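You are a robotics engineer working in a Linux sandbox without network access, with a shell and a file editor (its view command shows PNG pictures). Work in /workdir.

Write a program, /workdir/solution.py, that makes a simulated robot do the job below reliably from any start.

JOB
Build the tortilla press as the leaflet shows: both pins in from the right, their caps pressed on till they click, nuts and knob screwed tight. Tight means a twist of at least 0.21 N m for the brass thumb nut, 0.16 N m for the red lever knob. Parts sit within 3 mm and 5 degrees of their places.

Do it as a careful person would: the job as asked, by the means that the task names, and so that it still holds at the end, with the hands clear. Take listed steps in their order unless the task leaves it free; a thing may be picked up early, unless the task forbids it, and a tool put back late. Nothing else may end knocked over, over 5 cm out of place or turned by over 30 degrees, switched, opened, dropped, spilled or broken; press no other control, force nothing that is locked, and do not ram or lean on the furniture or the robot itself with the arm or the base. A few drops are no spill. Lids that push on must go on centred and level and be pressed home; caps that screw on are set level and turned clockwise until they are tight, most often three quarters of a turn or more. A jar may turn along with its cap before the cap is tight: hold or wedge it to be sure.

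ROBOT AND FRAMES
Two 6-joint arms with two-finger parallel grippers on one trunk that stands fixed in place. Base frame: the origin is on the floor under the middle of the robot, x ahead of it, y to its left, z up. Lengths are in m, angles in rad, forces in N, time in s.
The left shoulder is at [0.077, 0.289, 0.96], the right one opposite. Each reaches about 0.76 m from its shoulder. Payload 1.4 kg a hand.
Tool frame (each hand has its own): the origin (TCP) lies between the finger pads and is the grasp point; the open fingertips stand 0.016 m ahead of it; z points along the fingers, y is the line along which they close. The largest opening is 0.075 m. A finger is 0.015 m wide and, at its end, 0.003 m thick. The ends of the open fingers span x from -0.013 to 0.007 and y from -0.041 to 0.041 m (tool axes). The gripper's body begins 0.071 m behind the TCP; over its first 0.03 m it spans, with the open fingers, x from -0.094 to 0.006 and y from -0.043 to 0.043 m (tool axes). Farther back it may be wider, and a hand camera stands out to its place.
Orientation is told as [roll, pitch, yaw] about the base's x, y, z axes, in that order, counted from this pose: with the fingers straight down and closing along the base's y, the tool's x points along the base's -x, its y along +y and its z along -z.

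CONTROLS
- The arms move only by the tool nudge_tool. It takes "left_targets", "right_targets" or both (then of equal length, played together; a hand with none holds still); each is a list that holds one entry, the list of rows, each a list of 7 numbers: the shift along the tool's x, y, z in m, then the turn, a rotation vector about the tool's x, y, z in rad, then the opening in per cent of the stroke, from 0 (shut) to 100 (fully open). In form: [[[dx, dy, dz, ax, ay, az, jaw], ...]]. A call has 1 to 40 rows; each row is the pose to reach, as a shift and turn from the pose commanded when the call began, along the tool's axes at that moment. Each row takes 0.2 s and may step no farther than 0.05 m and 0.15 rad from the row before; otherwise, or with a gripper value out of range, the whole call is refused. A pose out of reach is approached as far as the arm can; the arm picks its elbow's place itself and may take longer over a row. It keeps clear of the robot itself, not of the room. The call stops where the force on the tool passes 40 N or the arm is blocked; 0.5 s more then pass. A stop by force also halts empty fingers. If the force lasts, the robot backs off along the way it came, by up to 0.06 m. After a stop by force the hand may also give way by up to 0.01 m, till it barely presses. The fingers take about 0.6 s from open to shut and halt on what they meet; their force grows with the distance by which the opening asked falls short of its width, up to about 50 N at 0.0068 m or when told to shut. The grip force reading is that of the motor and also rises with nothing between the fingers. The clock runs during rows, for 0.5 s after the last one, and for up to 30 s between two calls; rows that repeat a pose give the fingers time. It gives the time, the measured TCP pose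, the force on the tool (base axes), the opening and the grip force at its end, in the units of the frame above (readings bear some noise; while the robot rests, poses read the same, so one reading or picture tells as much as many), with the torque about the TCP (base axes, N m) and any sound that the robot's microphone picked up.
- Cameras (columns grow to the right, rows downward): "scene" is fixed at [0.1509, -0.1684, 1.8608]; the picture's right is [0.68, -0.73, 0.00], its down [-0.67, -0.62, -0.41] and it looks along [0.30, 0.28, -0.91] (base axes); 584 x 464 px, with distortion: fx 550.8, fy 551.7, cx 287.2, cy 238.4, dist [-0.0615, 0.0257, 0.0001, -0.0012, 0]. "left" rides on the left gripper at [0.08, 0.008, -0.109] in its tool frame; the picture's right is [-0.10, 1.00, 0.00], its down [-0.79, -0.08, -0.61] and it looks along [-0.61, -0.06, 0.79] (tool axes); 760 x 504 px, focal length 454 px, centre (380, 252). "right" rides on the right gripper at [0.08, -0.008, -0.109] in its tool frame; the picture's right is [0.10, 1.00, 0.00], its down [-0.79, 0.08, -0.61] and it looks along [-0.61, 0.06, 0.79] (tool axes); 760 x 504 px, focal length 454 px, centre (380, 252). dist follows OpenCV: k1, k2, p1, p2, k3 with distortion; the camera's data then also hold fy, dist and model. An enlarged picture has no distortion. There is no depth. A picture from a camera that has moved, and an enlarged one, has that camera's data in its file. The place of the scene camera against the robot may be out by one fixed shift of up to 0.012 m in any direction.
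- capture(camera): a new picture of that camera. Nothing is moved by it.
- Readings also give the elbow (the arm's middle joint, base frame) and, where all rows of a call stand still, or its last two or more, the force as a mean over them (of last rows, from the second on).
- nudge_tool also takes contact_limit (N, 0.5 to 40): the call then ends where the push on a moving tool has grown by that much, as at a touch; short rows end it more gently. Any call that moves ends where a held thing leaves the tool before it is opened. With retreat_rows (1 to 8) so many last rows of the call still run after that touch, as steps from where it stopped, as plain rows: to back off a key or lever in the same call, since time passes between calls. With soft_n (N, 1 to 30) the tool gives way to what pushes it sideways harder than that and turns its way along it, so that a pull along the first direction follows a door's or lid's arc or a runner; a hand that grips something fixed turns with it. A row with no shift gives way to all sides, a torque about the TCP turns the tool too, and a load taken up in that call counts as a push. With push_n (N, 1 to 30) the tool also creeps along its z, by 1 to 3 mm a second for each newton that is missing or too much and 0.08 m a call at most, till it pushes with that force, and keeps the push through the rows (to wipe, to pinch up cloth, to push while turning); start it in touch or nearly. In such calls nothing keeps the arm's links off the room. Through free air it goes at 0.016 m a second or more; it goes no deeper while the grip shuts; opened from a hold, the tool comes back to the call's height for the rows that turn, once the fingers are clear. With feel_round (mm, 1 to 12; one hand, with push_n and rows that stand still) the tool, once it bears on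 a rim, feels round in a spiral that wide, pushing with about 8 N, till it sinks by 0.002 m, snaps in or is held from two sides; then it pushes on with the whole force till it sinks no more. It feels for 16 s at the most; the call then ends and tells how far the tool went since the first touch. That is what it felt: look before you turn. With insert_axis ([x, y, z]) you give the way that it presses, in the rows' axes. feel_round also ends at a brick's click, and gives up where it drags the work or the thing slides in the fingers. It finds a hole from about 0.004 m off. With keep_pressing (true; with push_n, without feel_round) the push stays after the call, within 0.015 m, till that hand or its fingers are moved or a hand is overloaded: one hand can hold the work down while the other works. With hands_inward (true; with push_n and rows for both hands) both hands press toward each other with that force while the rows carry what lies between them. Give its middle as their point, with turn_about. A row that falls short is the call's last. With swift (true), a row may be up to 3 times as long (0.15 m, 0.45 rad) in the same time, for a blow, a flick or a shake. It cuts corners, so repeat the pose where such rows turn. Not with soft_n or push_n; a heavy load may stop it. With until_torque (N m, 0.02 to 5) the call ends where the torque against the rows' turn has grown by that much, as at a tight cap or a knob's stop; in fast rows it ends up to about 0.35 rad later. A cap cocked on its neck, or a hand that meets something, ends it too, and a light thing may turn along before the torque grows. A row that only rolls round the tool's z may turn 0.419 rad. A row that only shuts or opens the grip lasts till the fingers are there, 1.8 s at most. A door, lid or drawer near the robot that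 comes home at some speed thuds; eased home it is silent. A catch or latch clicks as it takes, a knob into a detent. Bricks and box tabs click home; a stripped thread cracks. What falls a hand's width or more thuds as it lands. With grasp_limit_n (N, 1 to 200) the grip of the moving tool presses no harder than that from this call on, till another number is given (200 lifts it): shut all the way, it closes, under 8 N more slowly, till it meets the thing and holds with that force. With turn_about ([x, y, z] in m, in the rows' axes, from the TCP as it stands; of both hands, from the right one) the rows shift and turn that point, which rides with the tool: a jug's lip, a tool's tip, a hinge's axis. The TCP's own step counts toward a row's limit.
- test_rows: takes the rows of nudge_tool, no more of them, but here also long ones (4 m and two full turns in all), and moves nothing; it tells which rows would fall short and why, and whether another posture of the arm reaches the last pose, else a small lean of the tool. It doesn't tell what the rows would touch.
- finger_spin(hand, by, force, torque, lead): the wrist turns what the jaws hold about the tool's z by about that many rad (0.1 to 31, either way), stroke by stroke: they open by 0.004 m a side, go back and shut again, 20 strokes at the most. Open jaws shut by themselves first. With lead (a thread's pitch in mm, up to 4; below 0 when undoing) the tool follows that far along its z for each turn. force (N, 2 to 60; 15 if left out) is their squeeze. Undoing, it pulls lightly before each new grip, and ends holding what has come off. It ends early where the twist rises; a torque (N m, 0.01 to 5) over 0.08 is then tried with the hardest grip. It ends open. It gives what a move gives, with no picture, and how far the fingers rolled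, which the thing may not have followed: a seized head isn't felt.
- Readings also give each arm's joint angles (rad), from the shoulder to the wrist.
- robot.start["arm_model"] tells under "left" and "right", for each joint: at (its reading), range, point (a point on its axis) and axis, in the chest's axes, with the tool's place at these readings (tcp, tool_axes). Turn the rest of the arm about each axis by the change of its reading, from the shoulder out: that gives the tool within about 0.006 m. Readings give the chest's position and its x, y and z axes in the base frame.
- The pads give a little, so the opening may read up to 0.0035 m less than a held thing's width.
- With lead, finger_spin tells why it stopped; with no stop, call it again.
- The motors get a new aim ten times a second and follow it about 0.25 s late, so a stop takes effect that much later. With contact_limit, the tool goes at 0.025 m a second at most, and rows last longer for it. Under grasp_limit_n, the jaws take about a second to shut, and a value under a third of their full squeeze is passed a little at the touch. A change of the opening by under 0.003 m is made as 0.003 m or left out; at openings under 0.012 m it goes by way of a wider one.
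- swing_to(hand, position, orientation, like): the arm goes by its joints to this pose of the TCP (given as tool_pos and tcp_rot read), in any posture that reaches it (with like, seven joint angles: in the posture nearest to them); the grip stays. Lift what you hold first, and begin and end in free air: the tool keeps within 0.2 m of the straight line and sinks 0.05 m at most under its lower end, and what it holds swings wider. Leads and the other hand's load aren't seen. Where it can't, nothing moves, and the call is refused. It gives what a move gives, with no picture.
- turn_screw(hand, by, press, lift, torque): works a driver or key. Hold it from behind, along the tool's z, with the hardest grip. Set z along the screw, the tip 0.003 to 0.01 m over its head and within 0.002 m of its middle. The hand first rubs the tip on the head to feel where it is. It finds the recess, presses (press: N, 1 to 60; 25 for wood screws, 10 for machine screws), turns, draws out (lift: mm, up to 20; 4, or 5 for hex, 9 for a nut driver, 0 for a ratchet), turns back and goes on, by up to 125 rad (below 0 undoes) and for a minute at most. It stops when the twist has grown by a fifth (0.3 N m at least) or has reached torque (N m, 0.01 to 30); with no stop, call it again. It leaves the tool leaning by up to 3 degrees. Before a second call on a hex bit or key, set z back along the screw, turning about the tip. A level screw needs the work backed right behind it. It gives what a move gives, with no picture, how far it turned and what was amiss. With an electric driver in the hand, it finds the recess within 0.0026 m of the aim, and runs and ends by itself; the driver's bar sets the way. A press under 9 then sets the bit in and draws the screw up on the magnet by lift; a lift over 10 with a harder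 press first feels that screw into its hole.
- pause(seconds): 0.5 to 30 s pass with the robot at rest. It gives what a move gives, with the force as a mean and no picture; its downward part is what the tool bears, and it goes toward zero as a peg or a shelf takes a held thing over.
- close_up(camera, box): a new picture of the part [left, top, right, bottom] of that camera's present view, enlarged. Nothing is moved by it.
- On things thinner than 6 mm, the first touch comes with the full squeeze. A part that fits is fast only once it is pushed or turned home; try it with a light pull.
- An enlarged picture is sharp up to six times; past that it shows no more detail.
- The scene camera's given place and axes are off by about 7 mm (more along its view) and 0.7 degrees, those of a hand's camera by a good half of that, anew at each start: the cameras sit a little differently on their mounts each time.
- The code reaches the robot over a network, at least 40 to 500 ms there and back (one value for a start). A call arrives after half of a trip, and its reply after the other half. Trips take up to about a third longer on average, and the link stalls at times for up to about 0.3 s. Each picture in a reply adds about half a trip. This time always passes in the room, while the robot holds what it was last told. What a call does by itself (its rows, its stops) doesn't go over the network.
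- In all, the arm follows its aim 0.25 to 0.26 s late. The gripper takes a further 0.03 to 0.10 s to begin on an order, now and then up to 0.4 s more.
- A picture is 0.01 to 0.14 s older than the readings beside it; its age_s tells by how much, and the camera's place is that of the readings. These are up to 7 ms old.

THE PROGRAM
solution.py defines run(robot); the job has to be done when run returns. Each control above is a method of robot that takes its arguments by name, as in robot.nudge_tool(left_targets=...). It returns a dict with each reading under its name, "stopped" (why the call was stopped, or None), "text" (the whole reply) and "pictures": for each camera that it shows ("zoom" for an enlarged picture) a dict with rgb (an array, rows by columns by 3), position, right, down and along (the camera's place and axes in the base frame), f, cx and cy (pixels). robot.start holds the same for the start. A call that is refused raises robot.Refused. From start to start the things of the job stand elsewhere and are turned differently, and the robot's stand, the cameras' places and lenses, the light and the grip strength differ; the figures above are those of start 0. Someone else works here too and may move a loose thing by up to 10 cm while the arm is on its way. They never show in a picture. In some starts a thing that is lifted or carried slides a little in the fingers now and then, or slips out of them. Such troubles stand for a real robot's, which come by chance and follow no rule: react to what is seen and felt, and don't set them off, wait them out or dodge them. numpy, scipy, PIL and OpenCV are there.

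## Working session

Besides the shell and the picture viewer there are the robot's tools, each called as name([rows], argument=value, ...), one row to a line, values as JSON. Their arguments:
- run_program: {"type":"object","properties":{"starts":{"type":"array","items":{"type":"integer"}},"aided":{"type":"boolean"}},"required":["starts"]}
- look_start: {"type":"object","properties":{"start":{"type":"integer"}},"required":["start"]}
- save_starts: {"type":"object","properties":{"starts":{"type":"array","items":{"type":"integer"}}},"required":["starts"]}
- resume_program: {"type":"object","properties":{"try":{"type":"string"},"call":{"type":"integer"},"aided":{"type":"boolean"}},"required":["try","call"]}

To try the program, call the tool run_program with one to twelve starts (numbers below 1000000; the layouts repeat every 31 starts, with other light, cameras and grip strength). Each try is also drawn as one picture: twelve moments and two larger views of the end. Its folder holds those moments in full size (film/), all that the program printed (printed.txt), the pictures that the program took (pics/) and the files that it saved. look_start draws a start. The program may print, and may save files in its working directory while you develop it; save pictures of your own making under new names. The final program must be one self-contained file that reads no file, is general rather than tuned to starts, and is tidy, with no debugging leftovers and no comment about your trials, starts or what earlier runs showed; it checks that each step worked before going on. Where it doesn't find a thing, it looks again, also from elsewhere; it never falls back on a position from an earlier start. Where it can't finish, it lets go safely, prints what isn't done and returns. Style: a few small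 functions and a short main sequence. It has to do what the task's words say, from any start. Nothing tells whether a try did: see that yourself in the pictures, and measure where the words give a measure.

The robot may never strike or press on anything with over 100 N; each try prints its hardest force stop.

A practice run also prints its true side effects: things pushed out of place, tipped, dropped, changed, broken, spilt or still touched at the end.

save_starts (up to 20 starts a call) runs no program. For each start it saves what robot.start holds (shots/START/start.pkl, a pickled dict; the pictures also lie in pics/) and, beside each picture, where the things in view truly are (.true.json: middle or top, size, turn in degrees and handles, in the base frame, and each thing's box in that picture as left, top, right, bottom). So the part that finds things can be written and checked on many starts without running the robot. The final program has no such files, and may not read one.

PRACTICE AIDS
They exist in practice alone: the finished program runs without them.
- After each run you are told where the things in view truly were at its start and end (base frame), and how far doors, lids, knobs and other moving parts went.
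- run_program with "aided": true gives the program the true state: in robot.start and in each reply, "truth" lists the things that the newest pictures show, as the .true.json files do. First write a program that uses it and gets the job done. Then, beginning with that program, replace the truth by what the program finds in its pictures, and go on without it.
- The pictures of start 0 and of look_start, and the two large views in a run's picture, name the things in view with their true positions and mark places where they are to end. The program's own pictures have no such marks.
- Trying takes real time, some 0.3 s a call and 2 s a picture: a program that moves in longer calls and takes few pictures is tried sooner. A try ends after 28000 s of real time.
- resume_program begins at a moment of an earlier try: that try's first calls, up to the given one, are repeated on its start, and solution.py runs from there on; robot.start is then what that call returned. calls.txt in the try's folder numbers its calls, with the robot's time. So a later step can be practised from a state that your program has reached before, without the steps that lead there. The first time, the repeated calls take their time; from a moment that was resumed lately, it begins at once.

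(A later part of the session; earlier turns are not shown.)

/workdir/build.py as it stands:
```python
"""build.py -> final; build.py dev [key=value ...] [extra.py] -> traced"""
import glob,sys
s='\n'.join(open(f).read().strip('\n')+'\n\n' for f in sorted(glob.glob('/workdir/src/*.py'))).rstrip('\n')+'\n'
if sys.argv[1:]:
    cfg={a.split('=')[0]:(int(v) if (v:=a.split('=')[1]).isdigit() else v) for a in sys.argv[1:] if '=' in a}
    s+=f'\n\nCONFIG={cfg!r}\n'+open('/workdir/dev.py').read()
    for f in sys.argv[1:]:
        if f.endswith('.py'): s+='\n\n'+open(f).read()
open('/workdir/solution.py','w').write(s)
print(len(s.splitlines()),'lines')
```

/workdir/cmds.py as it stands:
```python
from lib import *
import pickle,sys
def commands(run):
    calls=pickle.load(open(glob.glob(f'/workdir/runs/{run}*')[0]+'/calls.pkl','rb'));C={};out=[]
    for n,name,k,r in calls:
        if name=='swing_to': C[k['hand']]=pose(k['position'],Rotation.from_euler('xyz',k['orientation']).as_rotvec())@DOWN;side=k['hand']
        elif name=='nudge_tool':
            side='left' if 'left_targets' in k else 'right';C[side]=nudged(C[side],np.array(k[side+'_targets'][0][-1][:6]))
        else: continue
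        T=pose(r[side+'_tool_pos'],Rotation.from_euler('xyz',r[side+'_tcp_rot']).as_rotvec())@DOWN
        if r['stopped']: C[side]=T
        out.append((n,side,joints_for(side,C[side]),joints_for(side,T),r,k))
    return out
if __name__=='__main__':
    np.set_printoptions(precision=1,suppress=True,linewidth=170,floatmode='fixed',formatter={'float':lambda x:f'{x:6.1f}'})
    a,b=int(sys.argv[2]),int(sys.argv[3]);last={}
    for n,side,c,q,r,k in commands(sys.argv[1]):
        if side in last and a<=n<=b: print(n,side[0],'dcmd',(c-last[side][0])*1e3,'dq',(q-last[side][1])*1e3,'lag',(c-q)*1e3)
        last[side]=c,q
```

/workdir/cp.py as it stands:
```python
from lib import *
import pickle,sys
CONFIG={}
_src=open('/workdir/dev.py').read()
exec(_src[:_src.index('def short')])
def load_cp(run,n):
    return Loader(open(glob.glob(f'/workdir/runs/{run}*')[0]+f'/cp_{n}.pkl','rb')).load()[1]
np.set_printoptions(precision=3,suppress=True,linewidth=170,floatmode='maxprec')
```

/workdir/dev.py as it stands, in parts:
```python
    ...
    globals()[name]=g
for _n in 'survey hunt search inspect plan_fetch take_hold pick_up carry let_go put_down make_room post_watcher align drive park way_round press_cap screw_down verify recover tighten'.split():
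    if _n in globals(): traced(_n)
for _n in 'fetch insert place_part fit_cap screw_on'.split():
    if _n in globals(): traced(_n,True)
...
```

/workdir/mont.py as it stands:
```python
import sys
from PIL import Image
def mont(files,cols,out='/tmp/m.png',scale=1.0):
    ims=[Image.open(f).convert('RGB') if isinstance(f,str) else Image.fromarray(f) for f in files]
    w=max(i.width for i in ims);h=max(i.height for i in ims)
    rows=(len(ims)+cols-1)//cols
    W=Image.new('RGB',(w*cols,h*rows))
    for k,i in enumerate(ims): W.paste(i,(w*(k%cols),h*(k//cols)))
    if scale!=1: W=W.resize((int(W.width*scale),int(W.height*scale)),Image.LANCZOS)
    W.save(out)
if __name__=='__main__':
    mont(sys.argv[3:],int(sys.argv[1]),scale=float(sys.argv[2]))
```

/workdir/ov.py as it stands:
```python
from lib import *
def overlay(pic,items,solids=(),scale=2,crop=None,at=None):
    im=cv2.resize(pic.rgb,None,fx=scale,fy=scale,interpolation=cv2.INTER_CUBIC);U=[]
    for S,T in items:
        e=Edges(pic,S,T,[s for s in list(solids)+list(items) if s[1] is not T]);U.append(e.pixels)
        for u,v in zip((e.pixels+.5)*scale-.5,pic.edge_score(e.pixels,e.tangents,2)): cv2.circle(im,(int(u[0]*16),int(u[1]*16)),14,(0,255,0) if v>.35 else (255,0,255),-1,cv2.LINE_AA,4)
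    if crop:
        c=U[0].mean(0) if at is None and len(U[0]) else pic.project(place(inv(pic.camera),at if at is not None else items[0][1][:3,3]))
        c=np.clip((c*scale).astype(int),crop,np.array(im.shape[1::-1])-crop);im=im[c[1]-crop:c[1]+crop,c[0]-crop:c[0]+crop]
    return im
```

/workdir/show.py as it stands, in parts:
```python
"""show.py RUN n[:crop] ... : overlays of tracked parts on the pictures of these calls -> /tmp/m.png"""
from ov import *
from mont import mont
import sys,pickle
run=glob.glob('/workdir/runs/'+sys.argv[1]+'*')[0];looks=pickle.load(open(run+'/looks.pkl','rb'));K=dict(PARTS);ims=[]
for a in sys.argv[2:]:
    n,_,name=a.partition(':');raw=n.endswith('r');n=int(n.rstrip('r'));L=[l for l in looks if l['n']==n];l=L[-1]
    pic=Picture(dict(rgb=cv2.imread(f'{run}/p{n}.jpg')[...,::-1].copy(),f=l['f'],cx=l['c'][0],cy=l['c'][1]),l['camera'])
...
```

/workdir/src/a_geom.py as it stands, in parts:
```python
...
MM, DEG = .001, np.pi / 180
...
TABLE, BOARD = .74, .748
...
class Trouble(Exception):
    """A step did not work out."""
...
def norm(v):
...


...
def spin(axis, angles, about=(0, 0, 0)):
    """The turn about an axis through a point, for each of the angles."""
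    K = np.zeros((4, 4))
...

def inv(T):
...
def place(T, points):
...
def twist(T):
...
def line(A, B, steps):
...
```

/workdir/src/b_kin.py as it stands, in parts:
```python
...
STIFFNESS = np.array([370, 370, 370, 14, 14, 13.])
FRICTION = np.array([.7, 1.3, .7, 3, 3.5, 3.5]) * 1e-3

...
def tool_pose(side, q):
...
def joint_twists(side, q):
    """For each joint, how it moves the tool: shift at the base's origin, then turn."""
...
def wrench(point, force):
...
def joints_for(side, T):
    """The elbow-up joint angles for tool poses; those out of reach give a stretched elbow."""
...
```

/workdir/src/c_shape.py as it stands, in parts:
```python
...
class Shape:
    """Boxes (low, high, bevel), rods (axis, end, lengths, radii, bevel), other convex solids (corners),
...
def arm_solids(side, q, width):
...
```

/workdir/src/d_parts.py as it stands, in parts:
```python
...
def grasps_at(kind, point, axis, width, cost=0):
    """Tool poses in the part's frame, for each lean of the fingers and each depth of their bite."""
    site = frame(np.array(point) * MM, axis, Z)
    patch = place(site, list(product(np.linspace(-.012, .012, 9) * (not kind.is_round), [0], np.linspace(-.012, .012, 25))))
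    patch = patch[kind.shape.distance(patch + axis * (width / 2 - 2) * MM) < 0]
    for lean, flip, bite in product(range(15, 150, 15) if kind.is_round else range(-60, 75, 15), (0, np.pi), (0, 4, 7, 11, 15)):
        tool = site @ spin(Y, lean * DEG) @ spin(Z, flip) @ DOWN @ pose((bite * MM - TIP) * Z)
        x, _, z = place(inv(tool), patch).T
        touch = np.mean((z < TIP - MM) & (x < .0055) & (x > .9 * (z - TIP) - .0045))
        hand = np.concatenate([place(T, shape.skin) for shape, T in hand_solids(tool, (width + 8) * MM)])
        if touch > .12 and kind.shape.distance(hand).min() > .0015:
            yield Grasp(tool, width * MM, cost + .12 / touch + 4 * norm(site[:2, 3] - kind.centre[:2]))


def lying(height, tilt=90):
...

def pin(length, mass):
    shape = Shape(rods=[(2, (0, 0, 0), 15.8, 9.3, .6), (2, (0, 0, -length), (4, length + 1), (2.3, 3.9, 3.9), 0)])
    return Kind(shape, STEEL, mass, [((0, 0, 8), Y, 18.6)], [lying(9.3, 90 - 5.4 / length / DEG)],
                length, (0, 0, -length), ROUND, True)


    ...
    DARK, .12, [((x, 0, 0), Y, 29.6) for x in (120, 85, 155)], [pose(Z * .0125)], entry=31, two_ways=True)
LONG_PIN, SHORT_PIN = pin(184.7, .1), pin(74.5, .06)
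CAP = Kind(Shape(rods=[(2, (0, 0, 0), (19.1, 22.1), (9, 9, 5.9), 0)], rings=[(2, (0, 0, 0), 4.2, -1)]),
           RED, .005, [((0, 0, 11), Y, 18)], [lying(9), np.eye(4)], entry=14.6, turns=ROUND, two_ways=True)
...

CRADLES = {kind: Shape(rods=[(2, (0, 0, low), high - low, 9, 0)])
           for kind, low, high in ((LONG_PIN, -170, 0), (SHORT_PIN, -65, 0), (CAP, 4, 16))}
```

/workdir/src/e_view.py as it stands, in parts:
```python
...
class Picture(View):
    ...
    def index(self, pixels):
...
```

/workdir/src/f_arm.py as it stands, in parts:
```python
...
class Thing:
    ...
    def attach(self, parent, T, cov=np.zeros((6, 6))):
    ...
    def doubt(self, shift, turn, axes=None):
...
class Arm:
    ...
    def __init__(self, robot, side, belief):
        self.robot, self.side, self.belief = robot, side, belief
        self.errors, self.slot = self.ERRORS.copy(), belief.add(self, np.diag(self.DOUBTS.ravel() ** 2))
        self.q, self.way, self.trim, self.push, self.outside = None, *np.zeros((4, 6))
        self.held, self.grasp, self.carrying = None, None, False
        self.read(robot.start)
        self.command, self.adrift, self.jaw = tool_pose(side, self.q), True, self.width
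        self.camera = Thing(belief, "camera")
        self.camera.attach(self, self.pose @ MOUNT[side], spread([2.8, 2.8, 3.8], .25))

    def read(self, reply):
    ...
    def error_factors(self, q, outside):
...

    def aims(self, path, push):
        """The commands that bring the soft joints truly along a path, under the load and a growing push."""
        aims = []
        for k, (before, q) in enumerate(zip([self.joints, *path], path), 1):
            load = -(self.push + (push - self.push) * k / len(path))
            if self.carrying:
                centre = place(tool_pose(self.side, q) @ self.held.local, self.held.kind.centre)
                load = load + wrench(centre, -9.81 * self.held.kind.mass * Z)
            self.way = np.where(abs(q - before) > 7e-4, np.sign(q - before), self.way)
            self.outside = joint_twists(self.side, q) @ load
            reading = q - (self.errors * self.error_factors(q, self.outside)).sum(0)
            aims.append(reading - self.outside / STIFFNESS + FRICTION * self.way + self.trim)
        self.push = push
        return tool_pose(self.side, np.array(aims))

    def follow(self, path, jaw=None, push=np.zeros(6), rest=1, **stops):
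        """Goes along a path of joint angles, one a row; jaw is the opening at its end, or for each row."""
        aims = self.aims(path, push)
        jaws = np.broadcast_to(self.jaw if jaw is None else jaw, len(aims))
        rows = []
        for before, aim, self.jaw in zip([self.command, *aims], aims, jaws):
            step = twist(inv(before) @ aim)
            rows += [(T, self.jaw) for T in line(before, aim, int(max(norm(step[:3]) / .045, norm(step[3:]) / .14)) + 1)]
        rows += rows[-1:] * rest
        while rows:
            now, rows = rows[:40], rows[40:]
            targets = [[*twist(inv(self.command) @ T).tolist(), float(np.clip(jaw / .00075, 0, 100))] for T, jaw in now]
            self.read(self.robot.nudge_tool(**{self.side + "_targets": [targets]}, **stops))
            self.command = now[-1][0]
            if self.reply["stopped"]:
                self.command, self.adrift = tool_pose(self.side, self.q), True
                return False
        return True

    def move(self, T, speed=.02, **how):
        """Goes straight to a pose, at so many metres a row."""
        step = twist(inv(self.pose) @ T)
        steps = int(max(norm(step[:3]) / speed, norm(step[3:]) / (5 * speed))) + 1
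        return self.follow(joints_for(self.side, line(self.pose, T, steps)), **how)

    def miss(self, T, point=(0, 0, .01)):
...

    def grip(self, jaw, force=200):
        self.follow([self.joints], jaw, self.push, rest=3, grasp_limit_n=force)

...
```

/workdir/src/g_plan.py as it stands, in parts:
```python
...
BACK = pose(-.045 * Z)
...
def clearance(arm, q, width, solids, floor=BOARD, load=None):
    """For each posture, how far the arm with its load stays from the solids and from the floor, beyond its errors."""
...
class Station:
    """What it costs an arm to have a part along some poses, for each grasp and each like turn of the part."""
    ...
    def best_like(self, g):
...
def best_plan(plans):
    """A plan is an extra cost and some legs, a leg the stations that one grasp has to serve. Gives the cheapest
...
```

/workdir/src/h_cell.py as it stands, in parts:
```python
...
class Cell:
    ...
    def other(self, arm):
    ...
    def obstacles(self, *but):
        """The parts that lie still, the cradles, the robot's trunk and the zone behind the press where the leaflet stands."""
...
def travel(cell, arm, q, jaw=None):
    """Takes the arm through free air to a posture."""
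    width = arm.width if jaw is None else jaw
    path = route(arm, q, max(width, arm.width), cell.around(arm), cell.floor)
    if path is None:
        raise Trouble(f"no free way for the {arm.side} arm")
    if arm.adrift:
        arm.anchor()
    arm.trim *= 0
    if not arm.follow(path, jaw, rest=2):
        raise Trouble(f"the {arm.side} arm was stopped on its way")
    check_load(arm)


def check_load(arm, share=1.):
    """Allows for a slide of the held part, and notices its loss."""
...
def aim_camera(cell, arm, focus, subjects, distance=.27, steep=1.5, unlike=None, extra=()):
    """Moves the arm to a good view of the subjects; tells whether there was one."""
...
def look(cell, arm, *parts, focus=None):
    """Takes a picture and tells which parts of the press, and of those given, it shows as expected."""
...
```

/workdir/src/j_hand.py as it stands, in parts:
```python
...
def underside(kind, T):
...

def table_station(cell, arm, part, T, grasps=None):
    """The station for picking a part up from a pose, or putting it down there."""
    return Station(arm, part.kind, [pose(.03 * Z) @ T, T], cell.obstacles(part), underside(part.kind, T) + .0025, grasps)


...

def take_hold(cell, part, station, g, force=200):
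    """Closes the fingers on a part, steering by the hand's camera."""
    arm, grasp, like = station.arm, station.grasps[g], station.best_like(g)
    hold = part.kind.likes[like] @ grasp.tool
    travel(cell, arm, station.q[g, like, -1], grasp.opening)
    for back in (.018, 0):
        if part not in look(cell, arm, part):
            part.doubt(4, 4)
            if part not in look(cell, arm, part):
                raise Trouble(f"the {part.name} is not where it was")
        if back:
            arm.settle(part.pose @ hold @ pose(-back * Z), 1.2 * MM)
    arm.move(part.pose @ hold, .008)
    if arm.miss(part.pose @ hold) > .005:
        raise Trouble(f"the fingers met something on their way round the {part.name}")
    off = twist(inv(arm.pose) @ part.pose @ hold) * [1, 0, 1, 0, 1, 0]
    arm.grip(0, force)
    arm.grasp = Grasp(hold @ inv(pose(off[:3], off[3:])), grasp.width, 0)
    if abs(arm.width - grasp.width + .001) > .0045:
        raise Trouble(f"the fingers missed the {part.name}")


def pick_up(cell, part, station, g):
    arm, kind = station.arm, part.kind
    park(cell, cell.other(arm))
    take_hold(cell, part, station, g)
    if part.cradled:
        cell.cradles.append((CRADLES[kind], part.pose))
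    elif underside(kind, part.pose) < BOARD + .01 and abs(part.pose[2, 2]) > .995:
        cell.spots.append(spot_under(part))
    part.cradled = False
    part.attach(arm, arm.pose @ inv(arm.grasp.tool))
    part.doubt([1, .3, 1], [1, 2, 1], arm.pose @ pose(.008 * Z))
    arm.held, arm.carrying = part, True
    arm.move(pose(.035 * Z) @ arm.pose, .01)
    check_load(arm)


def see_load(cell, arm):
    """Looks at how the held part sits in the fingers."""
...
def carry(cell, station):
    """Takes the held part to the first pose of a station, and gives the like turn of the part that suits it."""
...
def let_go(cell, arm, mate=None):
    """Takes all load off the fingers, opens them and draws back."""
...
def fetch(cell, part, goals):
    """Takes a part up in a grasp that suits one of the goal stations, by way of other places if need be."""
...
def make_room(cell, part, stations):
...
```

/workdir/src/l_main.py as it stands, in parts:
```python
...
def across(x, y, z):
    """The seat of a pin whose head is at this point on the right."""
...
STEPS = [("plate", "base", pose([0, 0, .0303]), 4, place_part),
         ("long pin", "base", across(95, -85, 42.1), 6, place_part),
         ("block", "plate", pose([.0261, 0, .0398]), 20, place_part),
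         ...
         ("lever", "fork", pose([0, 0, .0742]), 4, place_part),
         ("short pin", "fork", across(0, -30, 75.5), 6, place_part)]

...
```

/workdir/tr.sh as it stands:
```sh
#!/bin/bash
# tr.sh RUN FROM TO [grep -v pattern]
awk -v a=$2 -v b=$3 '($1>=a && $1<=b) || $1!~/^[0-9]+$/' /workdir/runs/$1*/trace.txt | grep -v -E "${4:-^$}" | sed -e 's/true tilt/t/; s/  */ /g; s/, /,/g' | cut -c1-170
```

```bash
cd /workdir
python - <<'E'
def sub(f,a,b,n=1):
    s=open(f).read();assert a in s,(f,a);open(f,'w').write(s.replace(a,b) if n==0 else s.replace(a,b,n))
f='src/f_arm.py'
s=open(f).read()
a=s.index('    def aims(self');b=s.index('    def grip(self')
s=s[:a]+'''    def aims(self, path, push):
        """The commands that bring the soft joints truly along a path, under the load and a growing push."""
        aims = []
        for k, q in enumerate(path, 1):
            load = -(self.push + (push - self.push) * k / len(path))
            if self.carrying:
                centre = place(tool_pose(self.side, q) @ self.held.local, self.held.kind.centre)
                load = load + wrench(centre, -9.81 * self.held.kind.mass * Z)
            moved = abs(q - self.goal) > .004
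            self.way, self.goal = np.where(moved, np.sign(q - self.goal), self.way), np.where(moved, q, self.goal)
            self.outside = joint_twists(self.side, q) @ load
            reading = q - (self.errors * self.error_factors(q, self.outside)).sum(0)
            aims.append(reading - self.outside / STIFFNESS + FRICTION * self.way + self.trim)
        self.push = push
        return tool_pose(self.side, np.array(aims))

    def follow(self, path, jaw=None, push=np.zeros(6), rest=1, **limits):
        """Goes along a path of joint angles, one a row; jaw is the opening at its end, or for each row."""
        aims = self.aims(path, push)
        jaws = np.broadcast_to(self.jaw if jaw is None else jaw, len(aims))
        rows = []
        for before, aim, self.jaw in zip([self.command, *aims], aims, jaws):
            step = twist(inv(before) @ aim)
            rows += [(T, self.jaw) for T in line(before, aim, int(max(norm(step[:3]) / .045, norm(step[3:]) / .14)) + 1)]
        rows += rows[-1:] * rest
        while rows:
            now, rows = rows[:40], rows[40:]
            targets = [[*twist(inv(self.command) @ T).tolist(), float(np.clip(jaw / .00075, 0, 100))] for T, jaw in now]
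            self.read(self.robot.nudge_tool(**{self.side + "_targets": [targets]}, **limits))
            self.command = now[-1][0]
            if self.reply["stopped"]:
                self.command, self.adrift, self.push = tool_pose(self.side, self.q), True, np.zeros(6)
                raise Trouble(f"the {self.side} arm was stopped")

    def move(self, T, speed=.02, **how):
        """Goes straight to a pose, at so many metres a row."""
        step = twist(inv(self.pose) @ T)
        steps = int(max(norm(step[:3]) / speed, norm(step[3:]) / (5 * speed))) + 1
        self.follow(joints_for(self.side, line(self.pose, T, steps)), **how)

    def miss(self, T, point=(0, 0, .01)):
        """How far a point of the tool is from where it is in a pose, with a share for the turn."""
        return norm(place(self.pose, point) - place(T, point)) + .02 * norm(twist(inv(T) @ self.pose)[3:])

    def steer(self, T, point=(0, 0, .01)):
        """Trims the commands by what a point of the tool has missed a pose; slight turns are left to the friction."""
        turn = twist(inv(self.pose) @ T)[3:]
        goal = self.pose @ pose(turn=turn - np.clip(turn, -.006, .006))
        goal[:3, 3] += place(T, point) - place(goal, point)
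        self.trim = np.clip(self.trim + .8 * (joints_for(self.side, goal) - self.joints), -.06, .06)

    def settle(self, T, within, point=(0, 0, .01)):
        """Goes to a pose in free air, till a point of the tool has truly got there."""
        for _ in range(4):
            self.move(T)
            if self.miss(T, point) < within:
                return
            self.steer(T, point)
        if self.miss(T, point) > .006:
            raise Trouble(f"the {self.side} hand is held up by something")

'''+s[b:]
s=s.replace("self.q, self.way, self.trim, self.push, self.outside = None, *np.zeros((4, 6))","self.q, self.goal, self.way, self.trim, self.push, self.outside = None, *np.zeros((5, 6))")
open(f,'w').write(s)
sub('src/b_kin.py','FRICTION = np.array([.7, 1.3, .7, 3, 3.5, 3.5]) * 1e-3','FRICTION = np.array([.7, 1.5, 1, 5, 3.5, 3.5]) * 1e-3')
sub('src/h_cell.py','''    if not arm.follow(path, jaw, rest=2):
        raise Trouble(f"the {arm.side} arm was stopped on its way")
''','''    arm.follow(path, jaw, rest=2)
''')
f='src/d_parts.py'
sub(f,"cost + .12 / touch + 4 * norm(site[:2, 3] - kind.centre[:2]))","cost + .12 / touch + 1.5 * np.exp(-bite / 4) + 4 * norm(site[:2, 3] - kind.centre[:2]))")
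sub(f,'''def pin(length, mass):''','''def pin(length, mass, site):''')
sub(f,"[((0, 0, 8), Y, 18.6)], [lying(9.3","[site], [lying(9.3")
sub(f,"pin(184.7, .1), pin(74.5, .06)","pin(184.7, .1, ((0, 0, -60), Y, 7.8)), pin(74.5, .06, ((0, 0, 8), Y, 18.6))")
s=open(f).read();a=s.index('CRADLES =')
s=s[:a]+'''HEAD_GRASPS = SHORT_PIN.grasps
CRADLES = {kind: Shape(rods=[(2, (0, 0, z - 5), 10, 9, 0) for z in at])
           for kind, at in ((LONG_PIN, (-12, -160)), (SHORT_PIN, (-12, -55)), (CAP, (10,)))}
'''
open(f,'w').write(s)
f='src/j_hand.py'
sub(f,'''    return Station(arm, part.kind, [pose(.03 * Z) @ T, T], cell.obstacles(part), underside(part.kind, T) + .0025, grasps)''',
'''    floor = BOARD if part.cradled and T is part.pose else underside(part.kind, T)
    return Station(arm, part.kind, [pose(.03 * Z) @ T, T], cell.obstacles(part), floor + .001)''')
sub(f,"def table_station(cell, arm, part, T, grasps=None):","def table_station(cell, arm, part, T):")
sub(f,'''    part.cradled = False
    part.attach(arm, arm.pose @ inv(arm.grasp.tool))
    part.doubt([1, .3, 1], [1, 2, 1], arm.pose @ pose(.008 * Z))
    arm.held, arm.carrying = part, True
''','''    take_over(arm, part)
    part.cradled, arm.carrying = False, True
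''')
sub(f,'''def pick_up(''','''def take_over(arm, part):
    """From now on the part goes with the hand that has closed on it."""
    part.attach(arm, arm.pose @ inv(arm.grasp.tool))
    part.doubt([1, .3, 1], [1, 2, 1], arm.pose @ pose(.008 * Z))
    arm.held = part


def pick_up(''')
sub(f,"arm.settle(part.pose @ hold @ pose(-back * Z), 1.2 * MM)","arm.settle(part.pose @ hold @ pose(-back * Z), 1.5 * MM)")
sub(f,"    arm.move(part.pose @ hold, .008)\n    if arm.miss(part.pose @ hold) > .005:\n        raise Trouble(f\"the fingers met something on their way round the {part.name}\")\n","    arm.settle(part.pose @ hold, 1.5 * MM)\n")
E
cat > src/k_join.py <<'E'
# ---------------------------------------------------------------- joining the parts

class Seat:
    """The place of a part on its mate, with the most force that it may take to get it there."""

    def __init__(self, part, mate, local, force, short=0.):
        self.part, self.mate, self.local, self.force = part, mate, local @ pose(short * Z), force
        self.entry = part.kind.entry - short

    def pose(self, height=0.):
        return self.mate.pose @ self.local @ pose(height * Z)

    def tool(self, height, aside=(0, 0)):
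        return self.pose(height) @ pose([*aside, 0]) @ inv(self.part.local)

    def lead(self):
        """The held part's leading point, in the tool's axes."""
        return place(self.part.local, self.part.kind.lead)

    def offset(self):
        """Where the part's leading point is, counted from where it belongs."""
        return place(inv(self.pose()) @ self.part.pose, self.part.kind.lead) - self.part.kind.lead

    def push(self, force):
        return wrench(place(self.part.pose, self.part.kind.centre), -force * self.pose()[:3, 2])

    def stations(self, cell, arms, entry, grasps=None):
        """A function that gives the stations at this seat, as if some parts were not there."""
        poses = [self.pose(height) for height in np.linspace(entry, 0, 3 + int(entry / .07))]
        return lambda *ignored: [Station(arm, self.part.kind, poses, cell.obstacles(self.part, *ignored), BOARD + .003,
                                         grasps, self.force) for arm in arms]


def post_watcher(cell, arm, seat, unlike):
    """Sets the free hand's camera to watch the held part meet its mate, from another side than a point."""
    watcher, part = cell.other(arm), seat.part
    focus = place(seat.pose(seat.entry), part.kind.lead)
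    sweeps = [solid for h in (0, seat.entry / 2) for solid in arm_solids(arm.side, joints_for(arm.side, seat.tool(h)), .075)]
    subjects = [(part.kind.shape, seat.pose(seat.entry + .004)), (seat.mate.kind.shape, seat.mate.pose)]
    return watcher if aim_camera(cell, watcher, focus, subjects, .3, 0, unlike.camera.pose[:3, 3], sweeps) else None


def align(cell, arm, seat, watcher, aside=(0, 0)):
    """Holds the part just short of its mate and corrects it till the cameras show it in line."""
    for k, gap in enumerate((.012, .006, .005, .004)):
        seen = see_load(cell, arm)
        seen += look(cell, watcher, seat.part, focus=place(arm.pose, seat.lead())) if watcher else []
        if cell.base not in seen:
            raise Trouble("the press is not where it was")
        if k > 1 and norm(seat.offset()[:2] - aside) < MM:
            return
        T = seat.tool(seat.entry + gap, aside)
        if clearance(arm, joints_for(arm.side, T), arm.width, cell.obstacles()).min() < -.004:
            raise Trouble(f"the {seat.part.name} sits badly in the fingers")
        arm.settle(T, 1.2 * MM, seat.lead())


def drive(arm, seat, aside=(0, 0)):
    """Pushes the held part home in short steps, wiggling it where it sticks; tells whether it got there."""
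    force, most = 0, seat.force
    while (height := seat.offset()[2]) > .0008:
        if height > seat.entry - .03 and not force:
            arm.steer(seat.tool(height, aside), seat.lead())
        step = min(height + .001, .003 if height > seat.entry - .003 else .005)
        around = [aside + .0015 * np.array([np.cos(a), np.sin(a)]) for a in np.arange(8) * np.pi / 4] if force else []
        path = [seat.tool(height - step, at) for at in around + [aside]]
        arm.follow(joints_for(arm.side, np.array(path)), push=seat.push(force))
        check_load(arm, .1)
        if height - seat.offset()[2] > .3 * step:
            force = max(force - 1, 0)
        elif force >= (most if height < seat.entry - .004 else 2):
            return height < .0025
        else:
            force += 1 + force // 3
    return True


def insert(cell, arm, seat):
    """Puts the held part into its seat, and tries a little to the side where it does not go in."""
    part, watcher = seat.part, None
    for aside in np.array([(0, 0), (0, 0), (0, 1), (0, -1), (1, 0), (-1, 0)]) * MM:
        watcher = post_watcher(cell, arm, seat, watcher or arm)
        align(cell, arm, seat, watcher, aside)
        drive(arm, seat, aside)
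        cell.base.doubt([1, 1, 0], [0, 0, .4])
        check_load(arm)
        see_load(cell, arm)
        if seat.offset()[2] < .002 or seat.offset()[2] < seat.entry - .004 and drive(arm, seat, aside):
            return
        arm.move(seat.tool(seat.entry + .012), .008)
        check_load(arm)
    raise Trouble(f"the {part.name} does not go into its place")


def bring(cell, seat, arms):
    """Clears the way to a seat and brings the part before it; gives the arm that holds it."""
    stations = seat.stations(cell, arms, seat.entry + .02)
    make_room(cell, seat.part, stations)
    goal = fetch(cell, seat.part, stations())
    seat.local = seat.local @ carry(cell, goal)
    return goal.arm


def place_part(cell, seat):
    arm = bring(cell, seat, cell.arms)
    insert(cell, arm, seat)
    let_go(cell, arm, seat.mate)


def hold_head(cell, seat, arms):
    """Grips the head of a pin that sticks in its hole, in a way that lets the hand push it home."""
    stations = seat.stations(cell, arms, max(seat.offset()[2], 0), HEAD_GRASPS)()
    _, plan, grasps = best_plan([(0, [[station]]) for station in stations])
    if plan is None:
        raise Trouble(f"the head of the {seat.part.name} is out of reach")
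    station, g = plan[1][0][0], grasps[0]
    like = seat.part.kind.likes[station.best_like(g)]
    roll = inv(seat.part.pose) @ seat.pose() @ like
    seat.local = seat.local @ like
    seat.part.local = seat.part.local @ spin(Z, np.arctan2(roll[1, 0], roll[0, 0]))
    take_hold(cell, station.arm, seat.part, station.grasps[g])
    return station.arm


def push_pin(cell, seat):
    arm = hold_head(cell, seat, cell.arms)
    take_over(arm, seat.part)
    see_load(cell, arm)
    drive(arm, seat)
    let_go(cell, arm, seat.mate)


def fit_pin(cell, seat):
    """The long pin is carried by its shaft, where it balances, and gripped anew for the second half of its way."""
    place_part(cell, Seat(seat.part, seat.mate, seat.local, seat.force, .085 * (seat.part.kind is LONG_PIN)))
    if seat.offset()[2] > .002:
        push_pin(cell, seat)
E
python - <<'E'
def sub(f,a,b,n=1):
    s=open(f).read();assert a in s,(f,a);open(f,'w').write(s.replace(a,b) if n==0 else s.replace(a,b,n))
f='/workdir/src/j_hand.py'
sub(f,'''def take_hold(cell, part, station, g, force=200):
    """Closes the fingers on a part, steering by the hand's camera."""
    arm, grasp, like = station.arm, station.grasps[g], station.best_like(g)
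    hold = part.kind.likes[like] @ grasp.tool
    travel(cell, arm, station.q[g, like, -1], grasp.opening)
''','''def take_hold(cell, arm, part, grasp, like=np.eye(4), force=200):
    """Closes the fingers on a part, steering by the hand's camera."""
    hold = like @ grasp.tool
    travel(cell, arm, joints_for(arm.side, part.pose @ hold @ BACK), grasp.opening)
''')
sub(f,"take_hold(cell, part, station, g)\n    if part.cradled","take_hold(cell, arm, part, station.grasps[g], kind.likes[station.best_like(g)])\n    if part.cradled")
sub('/workdir/src/l_main.py','across(95, -85, 42.1), 6, place_part','across(95, -85, 42.1), 4, fit_pin')
sub('/workdir/src/l_main.py','across(0, -30, 75.5), 6, place_part','across(0, -30, 75.5), 4, fit_pin')
sub('/workdir/dev.py',"'fetch insert place_part fit_cap screw_on'","'place_part push_pin fit_cap screw_on'")
sub('/workdir/dev.py',"'survey hunt","'fetch insert hold_head survey hunt")
E
python build.py dev
```

```text
1702 lines
```

run_program(starts=[4], aided=true)

```text
start 4: the program ran to its end; ended at 398 s after 261 calls; force stops 0; side effects: none; picture: runs/014_start4/film.png
truly, at the start (base frame, m): press base middle [0.449, 0.118, 0.772], turned -94.0 degrees; pressing plate middle [0.494, 0.352, 0.774], turned -91.0 degrees; pressure block middle [0.336, 0.36, 0.759], turned 8.0 degrees; lever fork middle [0.587, -0.125, 0.795], turned -90.0 degrees; press lever middle [0.454, 0.493, 0.768], turned -91.0 degrees; long pin middle [0.465, -0.131, 0.764], turned 0.0 degrees; short pin middle [0.405, -0.071, 0.764], turned 0.0 degrees; red pin cap middle [0.404, -0.16, 0.757], turned 180.0 degrees; red pin cap middle [0.404, -0.215, 0.757], turned 180.0 degrees; brass thumb nut middle [0.306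, -0.034, 0.758], turned -144.0 degrees; brass thumb nut middle [0.331, -0.094, 0.758], turned -147.0 degrees; red lever knob middle [0.327, -0.205, 0.765], turned 45.0 degrees; blue prep board middle [0.451, 0.398, 0.744], turned -91.0 degrees; black prep board middle [0.45, -0.13, 0.752], turned -90.0 degrees
truly, at the end (base frame, m): press base middle [0.449, 0.118, 0.772], turned -94.0 degrees; pressing plate middle [0.47, 0.117, 0.796], turned -94.0 degrees; lever fork middle [0.587, -0.125, 0.795], turned -90.0 degrees; press lever middle [0.454, 0.493, 0.768], turned -91.0 degrees; long pin middle [0.546, 0.025, 0.781], turned 178.0 degrees; short pin middle [0.405, -0.071, 0.764], turned 0.0 degrees; red pin cap middle [0.404, -0.16, 0.757], turned 180.0 degrees; red pin cap middle [0.404, -0.215, 0.757], turned 180.0 degrees; brass thumb nut middle [0.306, -0.034, 0.758], turned -144.0 degrees; brass thumb nut middle [0.331, -0.094, 0.758], turned -147.0 degrees; red lever knob middle [0.328, -0.207, 0.765], turned -16.0 degrees; black prep board middle [0.45, -0.13, 0.752], turned -90.0 degrees; press leaflet middle [0.749, 0.159, 0.873], turned -95.0 degrees; blue prep board middle [0.451, 0.398, 0.744], turned -91.0 degrees
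n.py", line 1536, in hold_head
    take_hold(cell, station.arm, seat.part, station.grasps[g])
    ~~~~~~~~~^^^^^^^^^^^^^^^^^^^^^^^^^^^^^^^^^^^^^^^^^^^^^^^^^
  File "solution.py", line 1660, in g
    try: r=f(*a,**k)
           ~^^^^^^^^
  File "solution.py", line 1288, in take_hold
    travel(cell, arm, joints_for(arm.side, part.pose @ hold @ BACK), grasp.opening)
    ~~~~~~^^^^^^^^^^^^^^^^^^^^^^^^^^^^^^^^^^^^^^^^^^^^^^^^^^^^^^^^^^^^^^^^^^^^^^^^^
  File "solution.py", line 1033, in travel
    raise Trouble(f"no free way for the {arm.side} arm")
<run_path>.Trouble: no free way for the left arm

calls 261 time 398.1 cpu 39
```

```bash
cd /workdir && sed -i 's/| grep -v -E "${4:-^$}"/| grep -v -E "${4:-^$}|^ +(File|~|\\^|[a-z_]+[:( ])"/' tr.sh && ./tr.sh 014 38 270 'see . (base|plate)|\. nudge|way_round|park' | cut -c1-150 | head -110
```

```text
 38 118.0 < post_watcher right offset [ 4.3 -2.1 45.3] turn [-0.0 -0.5 -0.2] cpu 1
 38 118.0 > align left seat of plate right
 43 122.0 settled 0.7
 48 126.0 settled 0.5
 50 126.0 < align None offset [ 0.9 -0.2 30.0] turn [ 0.2 -0.3 0.1] cpu 1
 50 126.0 > drive left seat of plate
 63 149.0 < drive False offset [-0.6 -1.2 12.8] turn [-0.2 -0.3 -0.4] cpu 0
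 65 151.0 > post_watcher left seat of plate right
 66 156.5 < post_watcher right offset [-6.0 -4.0 36.5] turn [-0.9 0.6 -0.2] cpu 1
 66 156.5 > align left seat of plate right
 72 161.5 settled 2.1
 78 166.6 settled 1.1
 82 169.5 settled 0.7
 84 169.5 < align None offset [ 0.3 0.8 28.4] turn [-0.1 0.2 -0.3] cpu 1
 84 169.5 > drive left seat of plate
 98 198.1 < drive False offset [-2.0 -0.6 12.2] turn [ 0.1 -0.3 0.0] cpu 0
 100 200.2 > post_watcher left seat of plate right
 101 204.0 < post_watcher right offset [-2.6 -2.5 36.5] turn [-0.5 -0.0 -0.1] cpu 1
 101 204.0 > align left seat of plate right
 107 209.0 settled 2.7
 110 210.8 settled 0.6
 112 210.8 < align None offset [ 0.0 1.3 29.7] turn [-0.2 0.3 0.3] cpu 1
 112 210.8 > drive left seat of plate
 117 220.2 < drive False offset [ 0.4 1.6 23.4] turn [ 0.3 0.0 -0.0] cpu 0
 119 221.8 > post_watcher left seat of plate right
 120 227.5 < post_watcher right offset [-0.9 0.2 34.9] turn [ 0.0 0.3 -0.2] cpu 1
 120 227.5 > align left seat of plate right
 123 229.4 settled 0.8
 126 231.2 settled 0.9
 128 231.2 < align None offset [ 0.9 -0.8 30.2] turn [-0.1 -0.2 -0.1] cpu 1
 128 231.2 > drive left seat of plate
 135 242.6 < drive False offset [ 0.9 0.5 22.4] turn [0.3 0.0 0.5] cpu 0
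 137 244.2 > post_watcher left seat of plate right
 138 249.6 < post_watcher right offset [ 0.1 0.6 35.7] turn [-0.1 0.1 0.2] cpu 1
 138 249.6 > align left seat of plate right
 144 254.8 settled 0.4
 149 258.6 settled 0.8
 152 260.4 settled 0.7
 154 260.4 < align None offset [ 1.6 0.2 27.8] turn [-0.1 -0.0 -0.1] cpu 1
 154 260.4 > drive left seat of plate
 161 273.5 < drive False offset [ 3.2 0.4 24.6] turn [-0.4 -0.4 0.2] cpu 0
 163 275.2 > post_watcher left seat of plate right
 164 279.0 < post_watcher right offset [ 1.2 1.4 39.0] turn [-0.2 0.1 0.1] cpu 1
 164 279.0 > align left seat of plate right
 169 283.1 settled 1.2
 173 286.0 settled 1.1
 177 288.8 settled 0.5
 179 288.8 < align None offset [-1.4 -0.3 27.8] turn [-0.3 -0.1 -0.0] cpu 1
 179 288.8 > drive left seat of plate
 191 304.1 < drive True offset [-1.0 0.5 0.1] turn [-0.2 -0.1 0.1] cpu 0
 192 304.1 < insert None offset [-0.7 0.7 0.3] turn [-0.2 -0.1 0.3] cpu 15
 192 304.1 > let_go left base
 195 308.7 == checkpoint place_part
 195 308.7 > place_part seat of long pin
 195 308.7 > make_room long pin
 195 308.7 > fetch long pin [station(left),station(right)]
 195 308.7 > inspect long pin
 198 319.1 see r long pin n315 sh0.74 m0.60 [ 0.2 -2.5 4.2] [ 0.3 -1.7 0.0] err[-1.7 5.9 -4.9] t 90 yaw 0.0
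 200 324.1 see r long pin n327 sh0.76 m0.56 [-2.1 3.1 -1.7] [-0.3 -0.1 -0.0] err[-0.8 6.4 -2.3] t 90 yaw 0.0
 200 324.1 < inspect True cpu 1
 200 324.1 > plan_fetch long pin [station(left),station(right)]
 200 324.1 < plan_fetch [station(right),station(right),] cpu 0
 200 324.1 > pick_up long pin station(right)
 200 324.1 > take_hold right long pin
 202 328.7 see r long pin n272 sh0.68 m0.51 [-0.9 -1.0 -0.8] [ 0.3 -0.3 -0.0] err[-1.1 7.3 -1.8] t 90 yaw 0.0
 203 330.3 settled 1.0
 204 330.3 see r long pin n278 sh0.64 m0.39 [-0.0 2.2 -1.4] [ 0.0 -0.2 -0.0] err[-1.2 8.4 -2.5] t 90 yaw 0.0
 208 334.9 settled 1.6
 210 338.1 < fetch station(right) cpu 1
 210 338.1 > carry station(right)
 211 338.1 NOT r plate n47 sh0.59 m0.25 [ 1.9 -0.0 0.2] [ 0.1 -2.0 1.1] err[-4.4 8.2 0.8] t 0 yaw -94.0
 211 338.1 see r long pin n99 sh0.68 m0.54 [-3.5 -0.5 2.2] [ 0.4 -2.0 -0.0] err[-1.4 8.1 -1.5] t 90 yaw 1.0
 212 342.2 < carry cpu 0
 212 342.2 > insert right seat of long pin
 212 342.2 > post_watcher right seat of long pin right
 213 348.7 < post_watcher left offset [ -0.6 2.6 122.2] turn [ 0.1 -0.1 0.1] cpu 1
 213 348.7 > align right seat of long pin left
 214 348.7 see r long pin n98 sh0.68 m0.56 [-2.2 0.4 1.4] [-0.3 -0.3 0.0] err[-1.9 8.4 -0.7] t 89 yaw 179.0
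 215 348.7 see l long pin n195 sh0.76 m0.48 [ 0.8 -1.8 -0.1] [ 0.3 1.3 -0.0] err[-3.5 8.6 -0.3] t 89 yaw 179.0
 217 351.6 settled 0.6
 218 351.6 see r long pin n98 sh0.74 m0.55 [-0.4 0.1 0.3] [-0.0 -0.2 0.0] err[-3.6 8.0 0.1] t 89 yaw 178.0
 219 351.6 see l long pin n139 sh0.76 m0.50 [ 0.0 0.2 -0.2] [ 0.1 0.1 -0.0] err[-3.5 8.1 0.3] t 89 yaw 178.0
 221 354.5 settled 1.1
 222 354.5 see r long pin n98 sh0.73 m0.54 [-0.3 0.0 0.2] [-0.0 -0.1 -0.0] err[-3.8 7.9 0.1] t 89 yaw 178.0
 223 354.5 see l long pin n132 sh0.75 m0.50 [ 0.1 -0.1 -0.3] [-0.0 0.1 -0.0] err[-4.0 8.1 0.1] t 89 yaw 178.0
 223 354.5 < align None offset [ 0.7 0.3 105.5] turn [ 0.1 0.3 -0.1] cpu 1
 223 354.5 > drive right seat of long pin
 257 393.5 < drive True offset [-0.3 -0.4 -0.3] turn [-0.3 -0.1 -0.2] cpu 0
 258 393.5 NOT r plate n41 sh0.63 m0.12 [-0.3 0.3 0.5] [ 0.0 0.1 -0.0] err[-6.5 8.2 -0.2] t 0 yaw -94.0
 258 393.5 see r long pin n90 sh0.75 m0.49 [ 0.6 0.1 -0.0] [-0.0 0.3 0.0] err[-5.6 8.4 0.1] t 89 yaw 178.0
 258 393.5 < insert None offset [-0.2 -0.3 0.3] turn [-0.5 0.1 -0.2] cpu 2
 258 393.5 > let_go right base
 261 398.1 < place_part None offset [ 0.3 -0.1 1.5] turn [-0.5 -0.1 -0.5] cpu 4
 261 398.1 == checkpoint push_pin
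 261 398.1 > push_pin seat of long pin
 261 398.1 > hold_head seat of long pin [left,right]
 261 398.1 > take_hold left long pin
 261 398.1 < take_hold TROUBLE no free way for the left arm
 261 398.1 < hold_head TROUBLE no free way for the left arm
 261 398.1 < push_pin TROUBLE no free way for the left arm
 261 398.1 Traceback (most recent call last):
<run_path>.Trouble: no free way for the left arm

 261 398.1 == checkpoint end
```

```bash
cd /workdir && ./tr.sh 014 49 64 | cut -c1-150; ./tr.sh 014 83 99 | cut -c1-150; ./tr.sh 014 178 192 | cut -c1-150; python show.py 014 50 84 112 179
```

```text
 49 126.0 see l plate n364 sh0.75 m0.67 [ 0.0 -0.0 -0.0] [ 0.0 -0.0 0.0] err[-5.8 5.0 -0.3] t 1 yaw -94.0
 50 126.0 see r base n438 sh0.66 m0.50 [-0.1 0.1 -0.1] [-0.0 0.0 -0.0] err[-5.8 6.6 -0.3] t 0 yaw -94.0
 50 126.0 see r plate n469 sh0.69 m0.54 [0.7 0.1 0.6] [-0.1 -0.1 0.1] err[-5.1 5.2 0.4] t 1 yaw -94.0
 50 126.0 < align None offset [ 0.9 -0.2 30.0] turn [ 0.2 -0.3 0.1] cpu 1
 50 126.0 > drive left seat of plate
 51 127.7 . nudge l 2 w39.8 g56.4 F[1.0,0.4,-4.7] T[0.04,-0.02,-0.01] 
 52 128.8 . nudge l 2 w39.8 g55.8 F[-1.6,0.0,-2.5] T[0.08,-0.12,0.0] 
 53 129.9 . nudge l 2 w39.8 g55.9 F[-1.0,-0.3,1.3] T[0.24,-0.37,0.06] 
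 54 131.0 . nudge l 2 w39.8 g56.0 F[-2.8,0.2,-0.3] T[0.18,-0.33,0.02] 
 55 133.7 . nudge l 10 w39.8 g55.9 F[-2.2,0.3,-2.1] T[0.11,-0.23,0.02] 
 56 134.9 . nudge l 2 w39.8 g55.8 F[-1.7,-0.7,1.8] T[0.32,-0.45,-0.02] 
 57 136.0 . nudge l 2 w39.8 g55.8 F[-1.5,0.1,2.8] T[0.35,-0.5,-0.08] 
 58 137.1 . nudge l 2 w39.8 g56.1 F[-1.3,0.2,1.4] T[0.29,-0.47,-0.04] 
 59 138.1 . nudge l 2 w39.8 g56.0 F[-2.7,-1.5,5.3] T[0.37,-0.56,0.04] 
 60 140.8 . nudge l 10 w39.8 g56.2 F[0.0,0.0,5.9] T[0.11,-0.17,0.01] 
 61 143.6 . nudge l 10 w39.8 g56.1 F[0.3,1.1,6.2] T[0.08,-0.17,-0.01] 
 62 146.3 . nudge l 10 w39.8 g56.0 F[0.6,-1.0,8.3] T[-0.01,-0.04,-0.06] 
 63 149.0 . nudge l 10 w39.8 g55.8 F[1.5,0.3,8.7] T[-0.04,0.01,-0.09] 
 63 149.0 < drive False offset [-0.6 -1.2 12.8] turn [-0.2 -0.3 -0.4] cpu 0
 64 149.0 see l plate n356 sh0.76 m0.66 [ 4.1 0.3 -1.0] [ 0.6 -6.7 0.3] err[-5.7 4.3 -0.4] t 7 yaw -94.0
<run_path>.Trouble: no free way for the left arm
 83 169.5 see l plate n356 sh0.76 m0.67 [ 0.0 0.0 -0.0] [ 0.0 -0.0 -0.0] err[-5.2 5.5 0.4] t 0 yaw -94.0
 84 169.5 see r base n414 sh0.58 m0.55 [ 0.1 -0.2 0.1] [-0.0 -0.0 0.0] err[-5.4 7.4 -0.4] t 0 yaw -94.0
 84 169.5 see r plate n461 sh0.69 m0.50 [0.3 0.1 0.2] [-0.0 -0.0 0.0] err[-5.1 5.6 0.5] t 0 yaw -94.0
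 84 169.5 < align None offset [ 0.3 0.8 28.4] turn [-0.1 0.2 -0.3] cpu 1
 84 169.5 > drive left seat of plate
 85 171.2 . nudge l 2 w39.8 g56.0 F[0.4,0.8,-4.1] T[0.0,0.0,0.0] 
 86 172.3 . nudge l 2 w39.8 g55.4 F[-0.8,-0.4,-1.3] T[0.09,-0.14,-0.01] 
 87 173.4 . nudge l 2 w39.8 g56.3 F[-1.4,-0.4,0.4] T[0.23,-0.31,0.0] 
 88 176.1 . nudge l 10 w39.8 g55.9 F[-0.6,-0.4,1.4] T[0.29,-0.53,0.02] 
 89 177.2 . nudge l 2 w39.8 g55.9 F[0.2,-1.3,0.8] T[0.35,-0.53,0.06] 
 90 179.9 . nudge l 10 w39.8 g56.1 F[-0.2,-1.0,0.0] T[0.27,-0.48,0.04] 
 91 182.5 . nudge l 10 w39.8 g56.0 F[-0.4,-0.2,2.2] T[0.29,-0.49,0.05] 
 92 185.2 . nudge l 10 w39.8 g56.5 F[-2.7,1.3,-1.2] T[0.17,-0.29,0.07] 
 93 186.3 . nudge l 2 w39.8 g56.3 F[-1.2,-0.6,2.6] T[0.25,-0.4,0.04] 
 94 187.4 . nudge l 2 w39.8 g56.2 F[-3.7,1.0,3.5] T[0.28,-0.46,0.1] 
 95 190.1 . nudge l 10 w39.8 g56.0 F[0.2,0.3,8.8] T[0.09,-0.09,0.03] 
 96 192.7 . nudge l 10 w39.8 g56.1 F[0.3,0.2,9.3] T[0.07,-0.14,0.01] 
 97 195.4 . nudge l 10 w39.8 g56.0 F[0.8,1.3,10.9] T[0.0,-0.04,-0.02] 
 98 198.1 . nudge l 10 w39.8 g55.9 F[-2.1,1.4,13.1] T[0.11,-0.27,0.1] 
 98 198.1 < drive False offset [-2.0 -0.6 12.2] turn [ 0.1 -0.3 0.0] cpu 0
 99 198.1 see l plate n365 sh0.75 m0.67 [ 4.6 -0.0 -1.1] [-0.1 -7.2 -0.1] err[-5.4 5.6 0.0] t 8 yaw -94.0
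<run_path>.Trouble: no free way for the left arm
 178 288.8 see l plate n363 sh0.77 m0.67 [ 0.0 0.0 -0.0] [ 0.0 0.0 -0.0] err[-6.1 5.0 0.4] t 0 yaw -94.0
 179 288.8 see r base n332 sh0.62 m0.51 [-0.1 0.1 -0.1] [-0.0 0.0 -0.0] err[-5.7 7.3 -0.4] t 0 yaw -94.0
 179 288.8 see r plate n469 sh0.70 m0.49 [-0.2 -0.0 -0.1] [-0.1 0.1 0.0] err[-6.2 5.0 0.4] t 0 yaw -94.0
 179 288.8 < align None offset [-1.4 -0.3 27.8] turn [-0.3 -0.1 -0.0] cpu 1
 179 288.8 > drive left seat of plate
 180 290.5 . nudge l 2 w39.8 g55.9 F[1.6,-1.1,-5.0] T[0.03,0.01,0.02] 
 181 291.6 . nudge l 2 w39.8 g56.3 F[-0.7,0.9,-4.4] T[0.02,0.01,0.0] 
 182 292.7 . nudge l 2 w39.8 g55.5 F[-1.6,1.3,-3.4] T[-0.01,-0.07,0.01] 
 183 295.4 . nudge l 10 w39.8 g56.1 F[1.3,-0.9,-5.1] T[0.02,-0.02,0.0] 
 184 296.5 . nudge l 2 w39.8 g55.7 F[-1.1,-0.3,-5.5] T[0.0,0.0,0.02] 
 185 297.6 . nudge l 2 w39.8 g56.0 F[-0.6,0.7,-4.7] T[-0.05,-0.01,0.01] 
 186 298.7 . nudge l 2 w39.8 g55.9 F[-0.4,-0.1,-3.8] T[0.01,-0.04,0.03] 
 187 299.8 . nudge l 2 w39.8 g56.0 F[0.8,-0.5,-3.5] T[0.01,0.02,-0.02] 
 188 300.8 . nudge l 2 w39.8 g55.6 F[0.1,-0.4,-3.0] T[-0.01,-0.02,0.0] 
 189 301.9 . nudge l 2 w39.8 g56.1 F[-0.7,0.4,-4.9] T[0.03,0.03,-0.02] 
 190 303.0 . nudge l 2 w39.8 g55.9 F[-0.1,-0.2,-0.8] T[0.27,0.24,-0.02] 
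 191 304.1 . nudge l 2 w39.8 g56.1 F[0.0,-0.8,-2.3] T[0.1,0.14,0.0] 
 191 304.1 < drive True offset [-1.0 0.5 0.1] turn [-0.2 -0.1 0.1] cpu 0
 192 304.1 see l base n23 sh0.77 m0.66 [-0.4 0.1 -0.1] [ 0.0 0.0 -0.2] err[-5.9 7.2 -0.4] t 0 yaw -94.0
 192 304.1 see l plate n362 sh0.75 m0.66 [-0.1 0.0 0.0] [ 0.0 -0.0 -0.0] err[-5.6 6.4 -1.1] t 0 yaw -94.0
 192 304.1 < insert None offset [-0.7 0.7 0.3] turn [-0.2 -0.1 0.3] cpu 15
 192 304.1 > let_go left base
<run_path>.Trouble: no free way for the left arm
```

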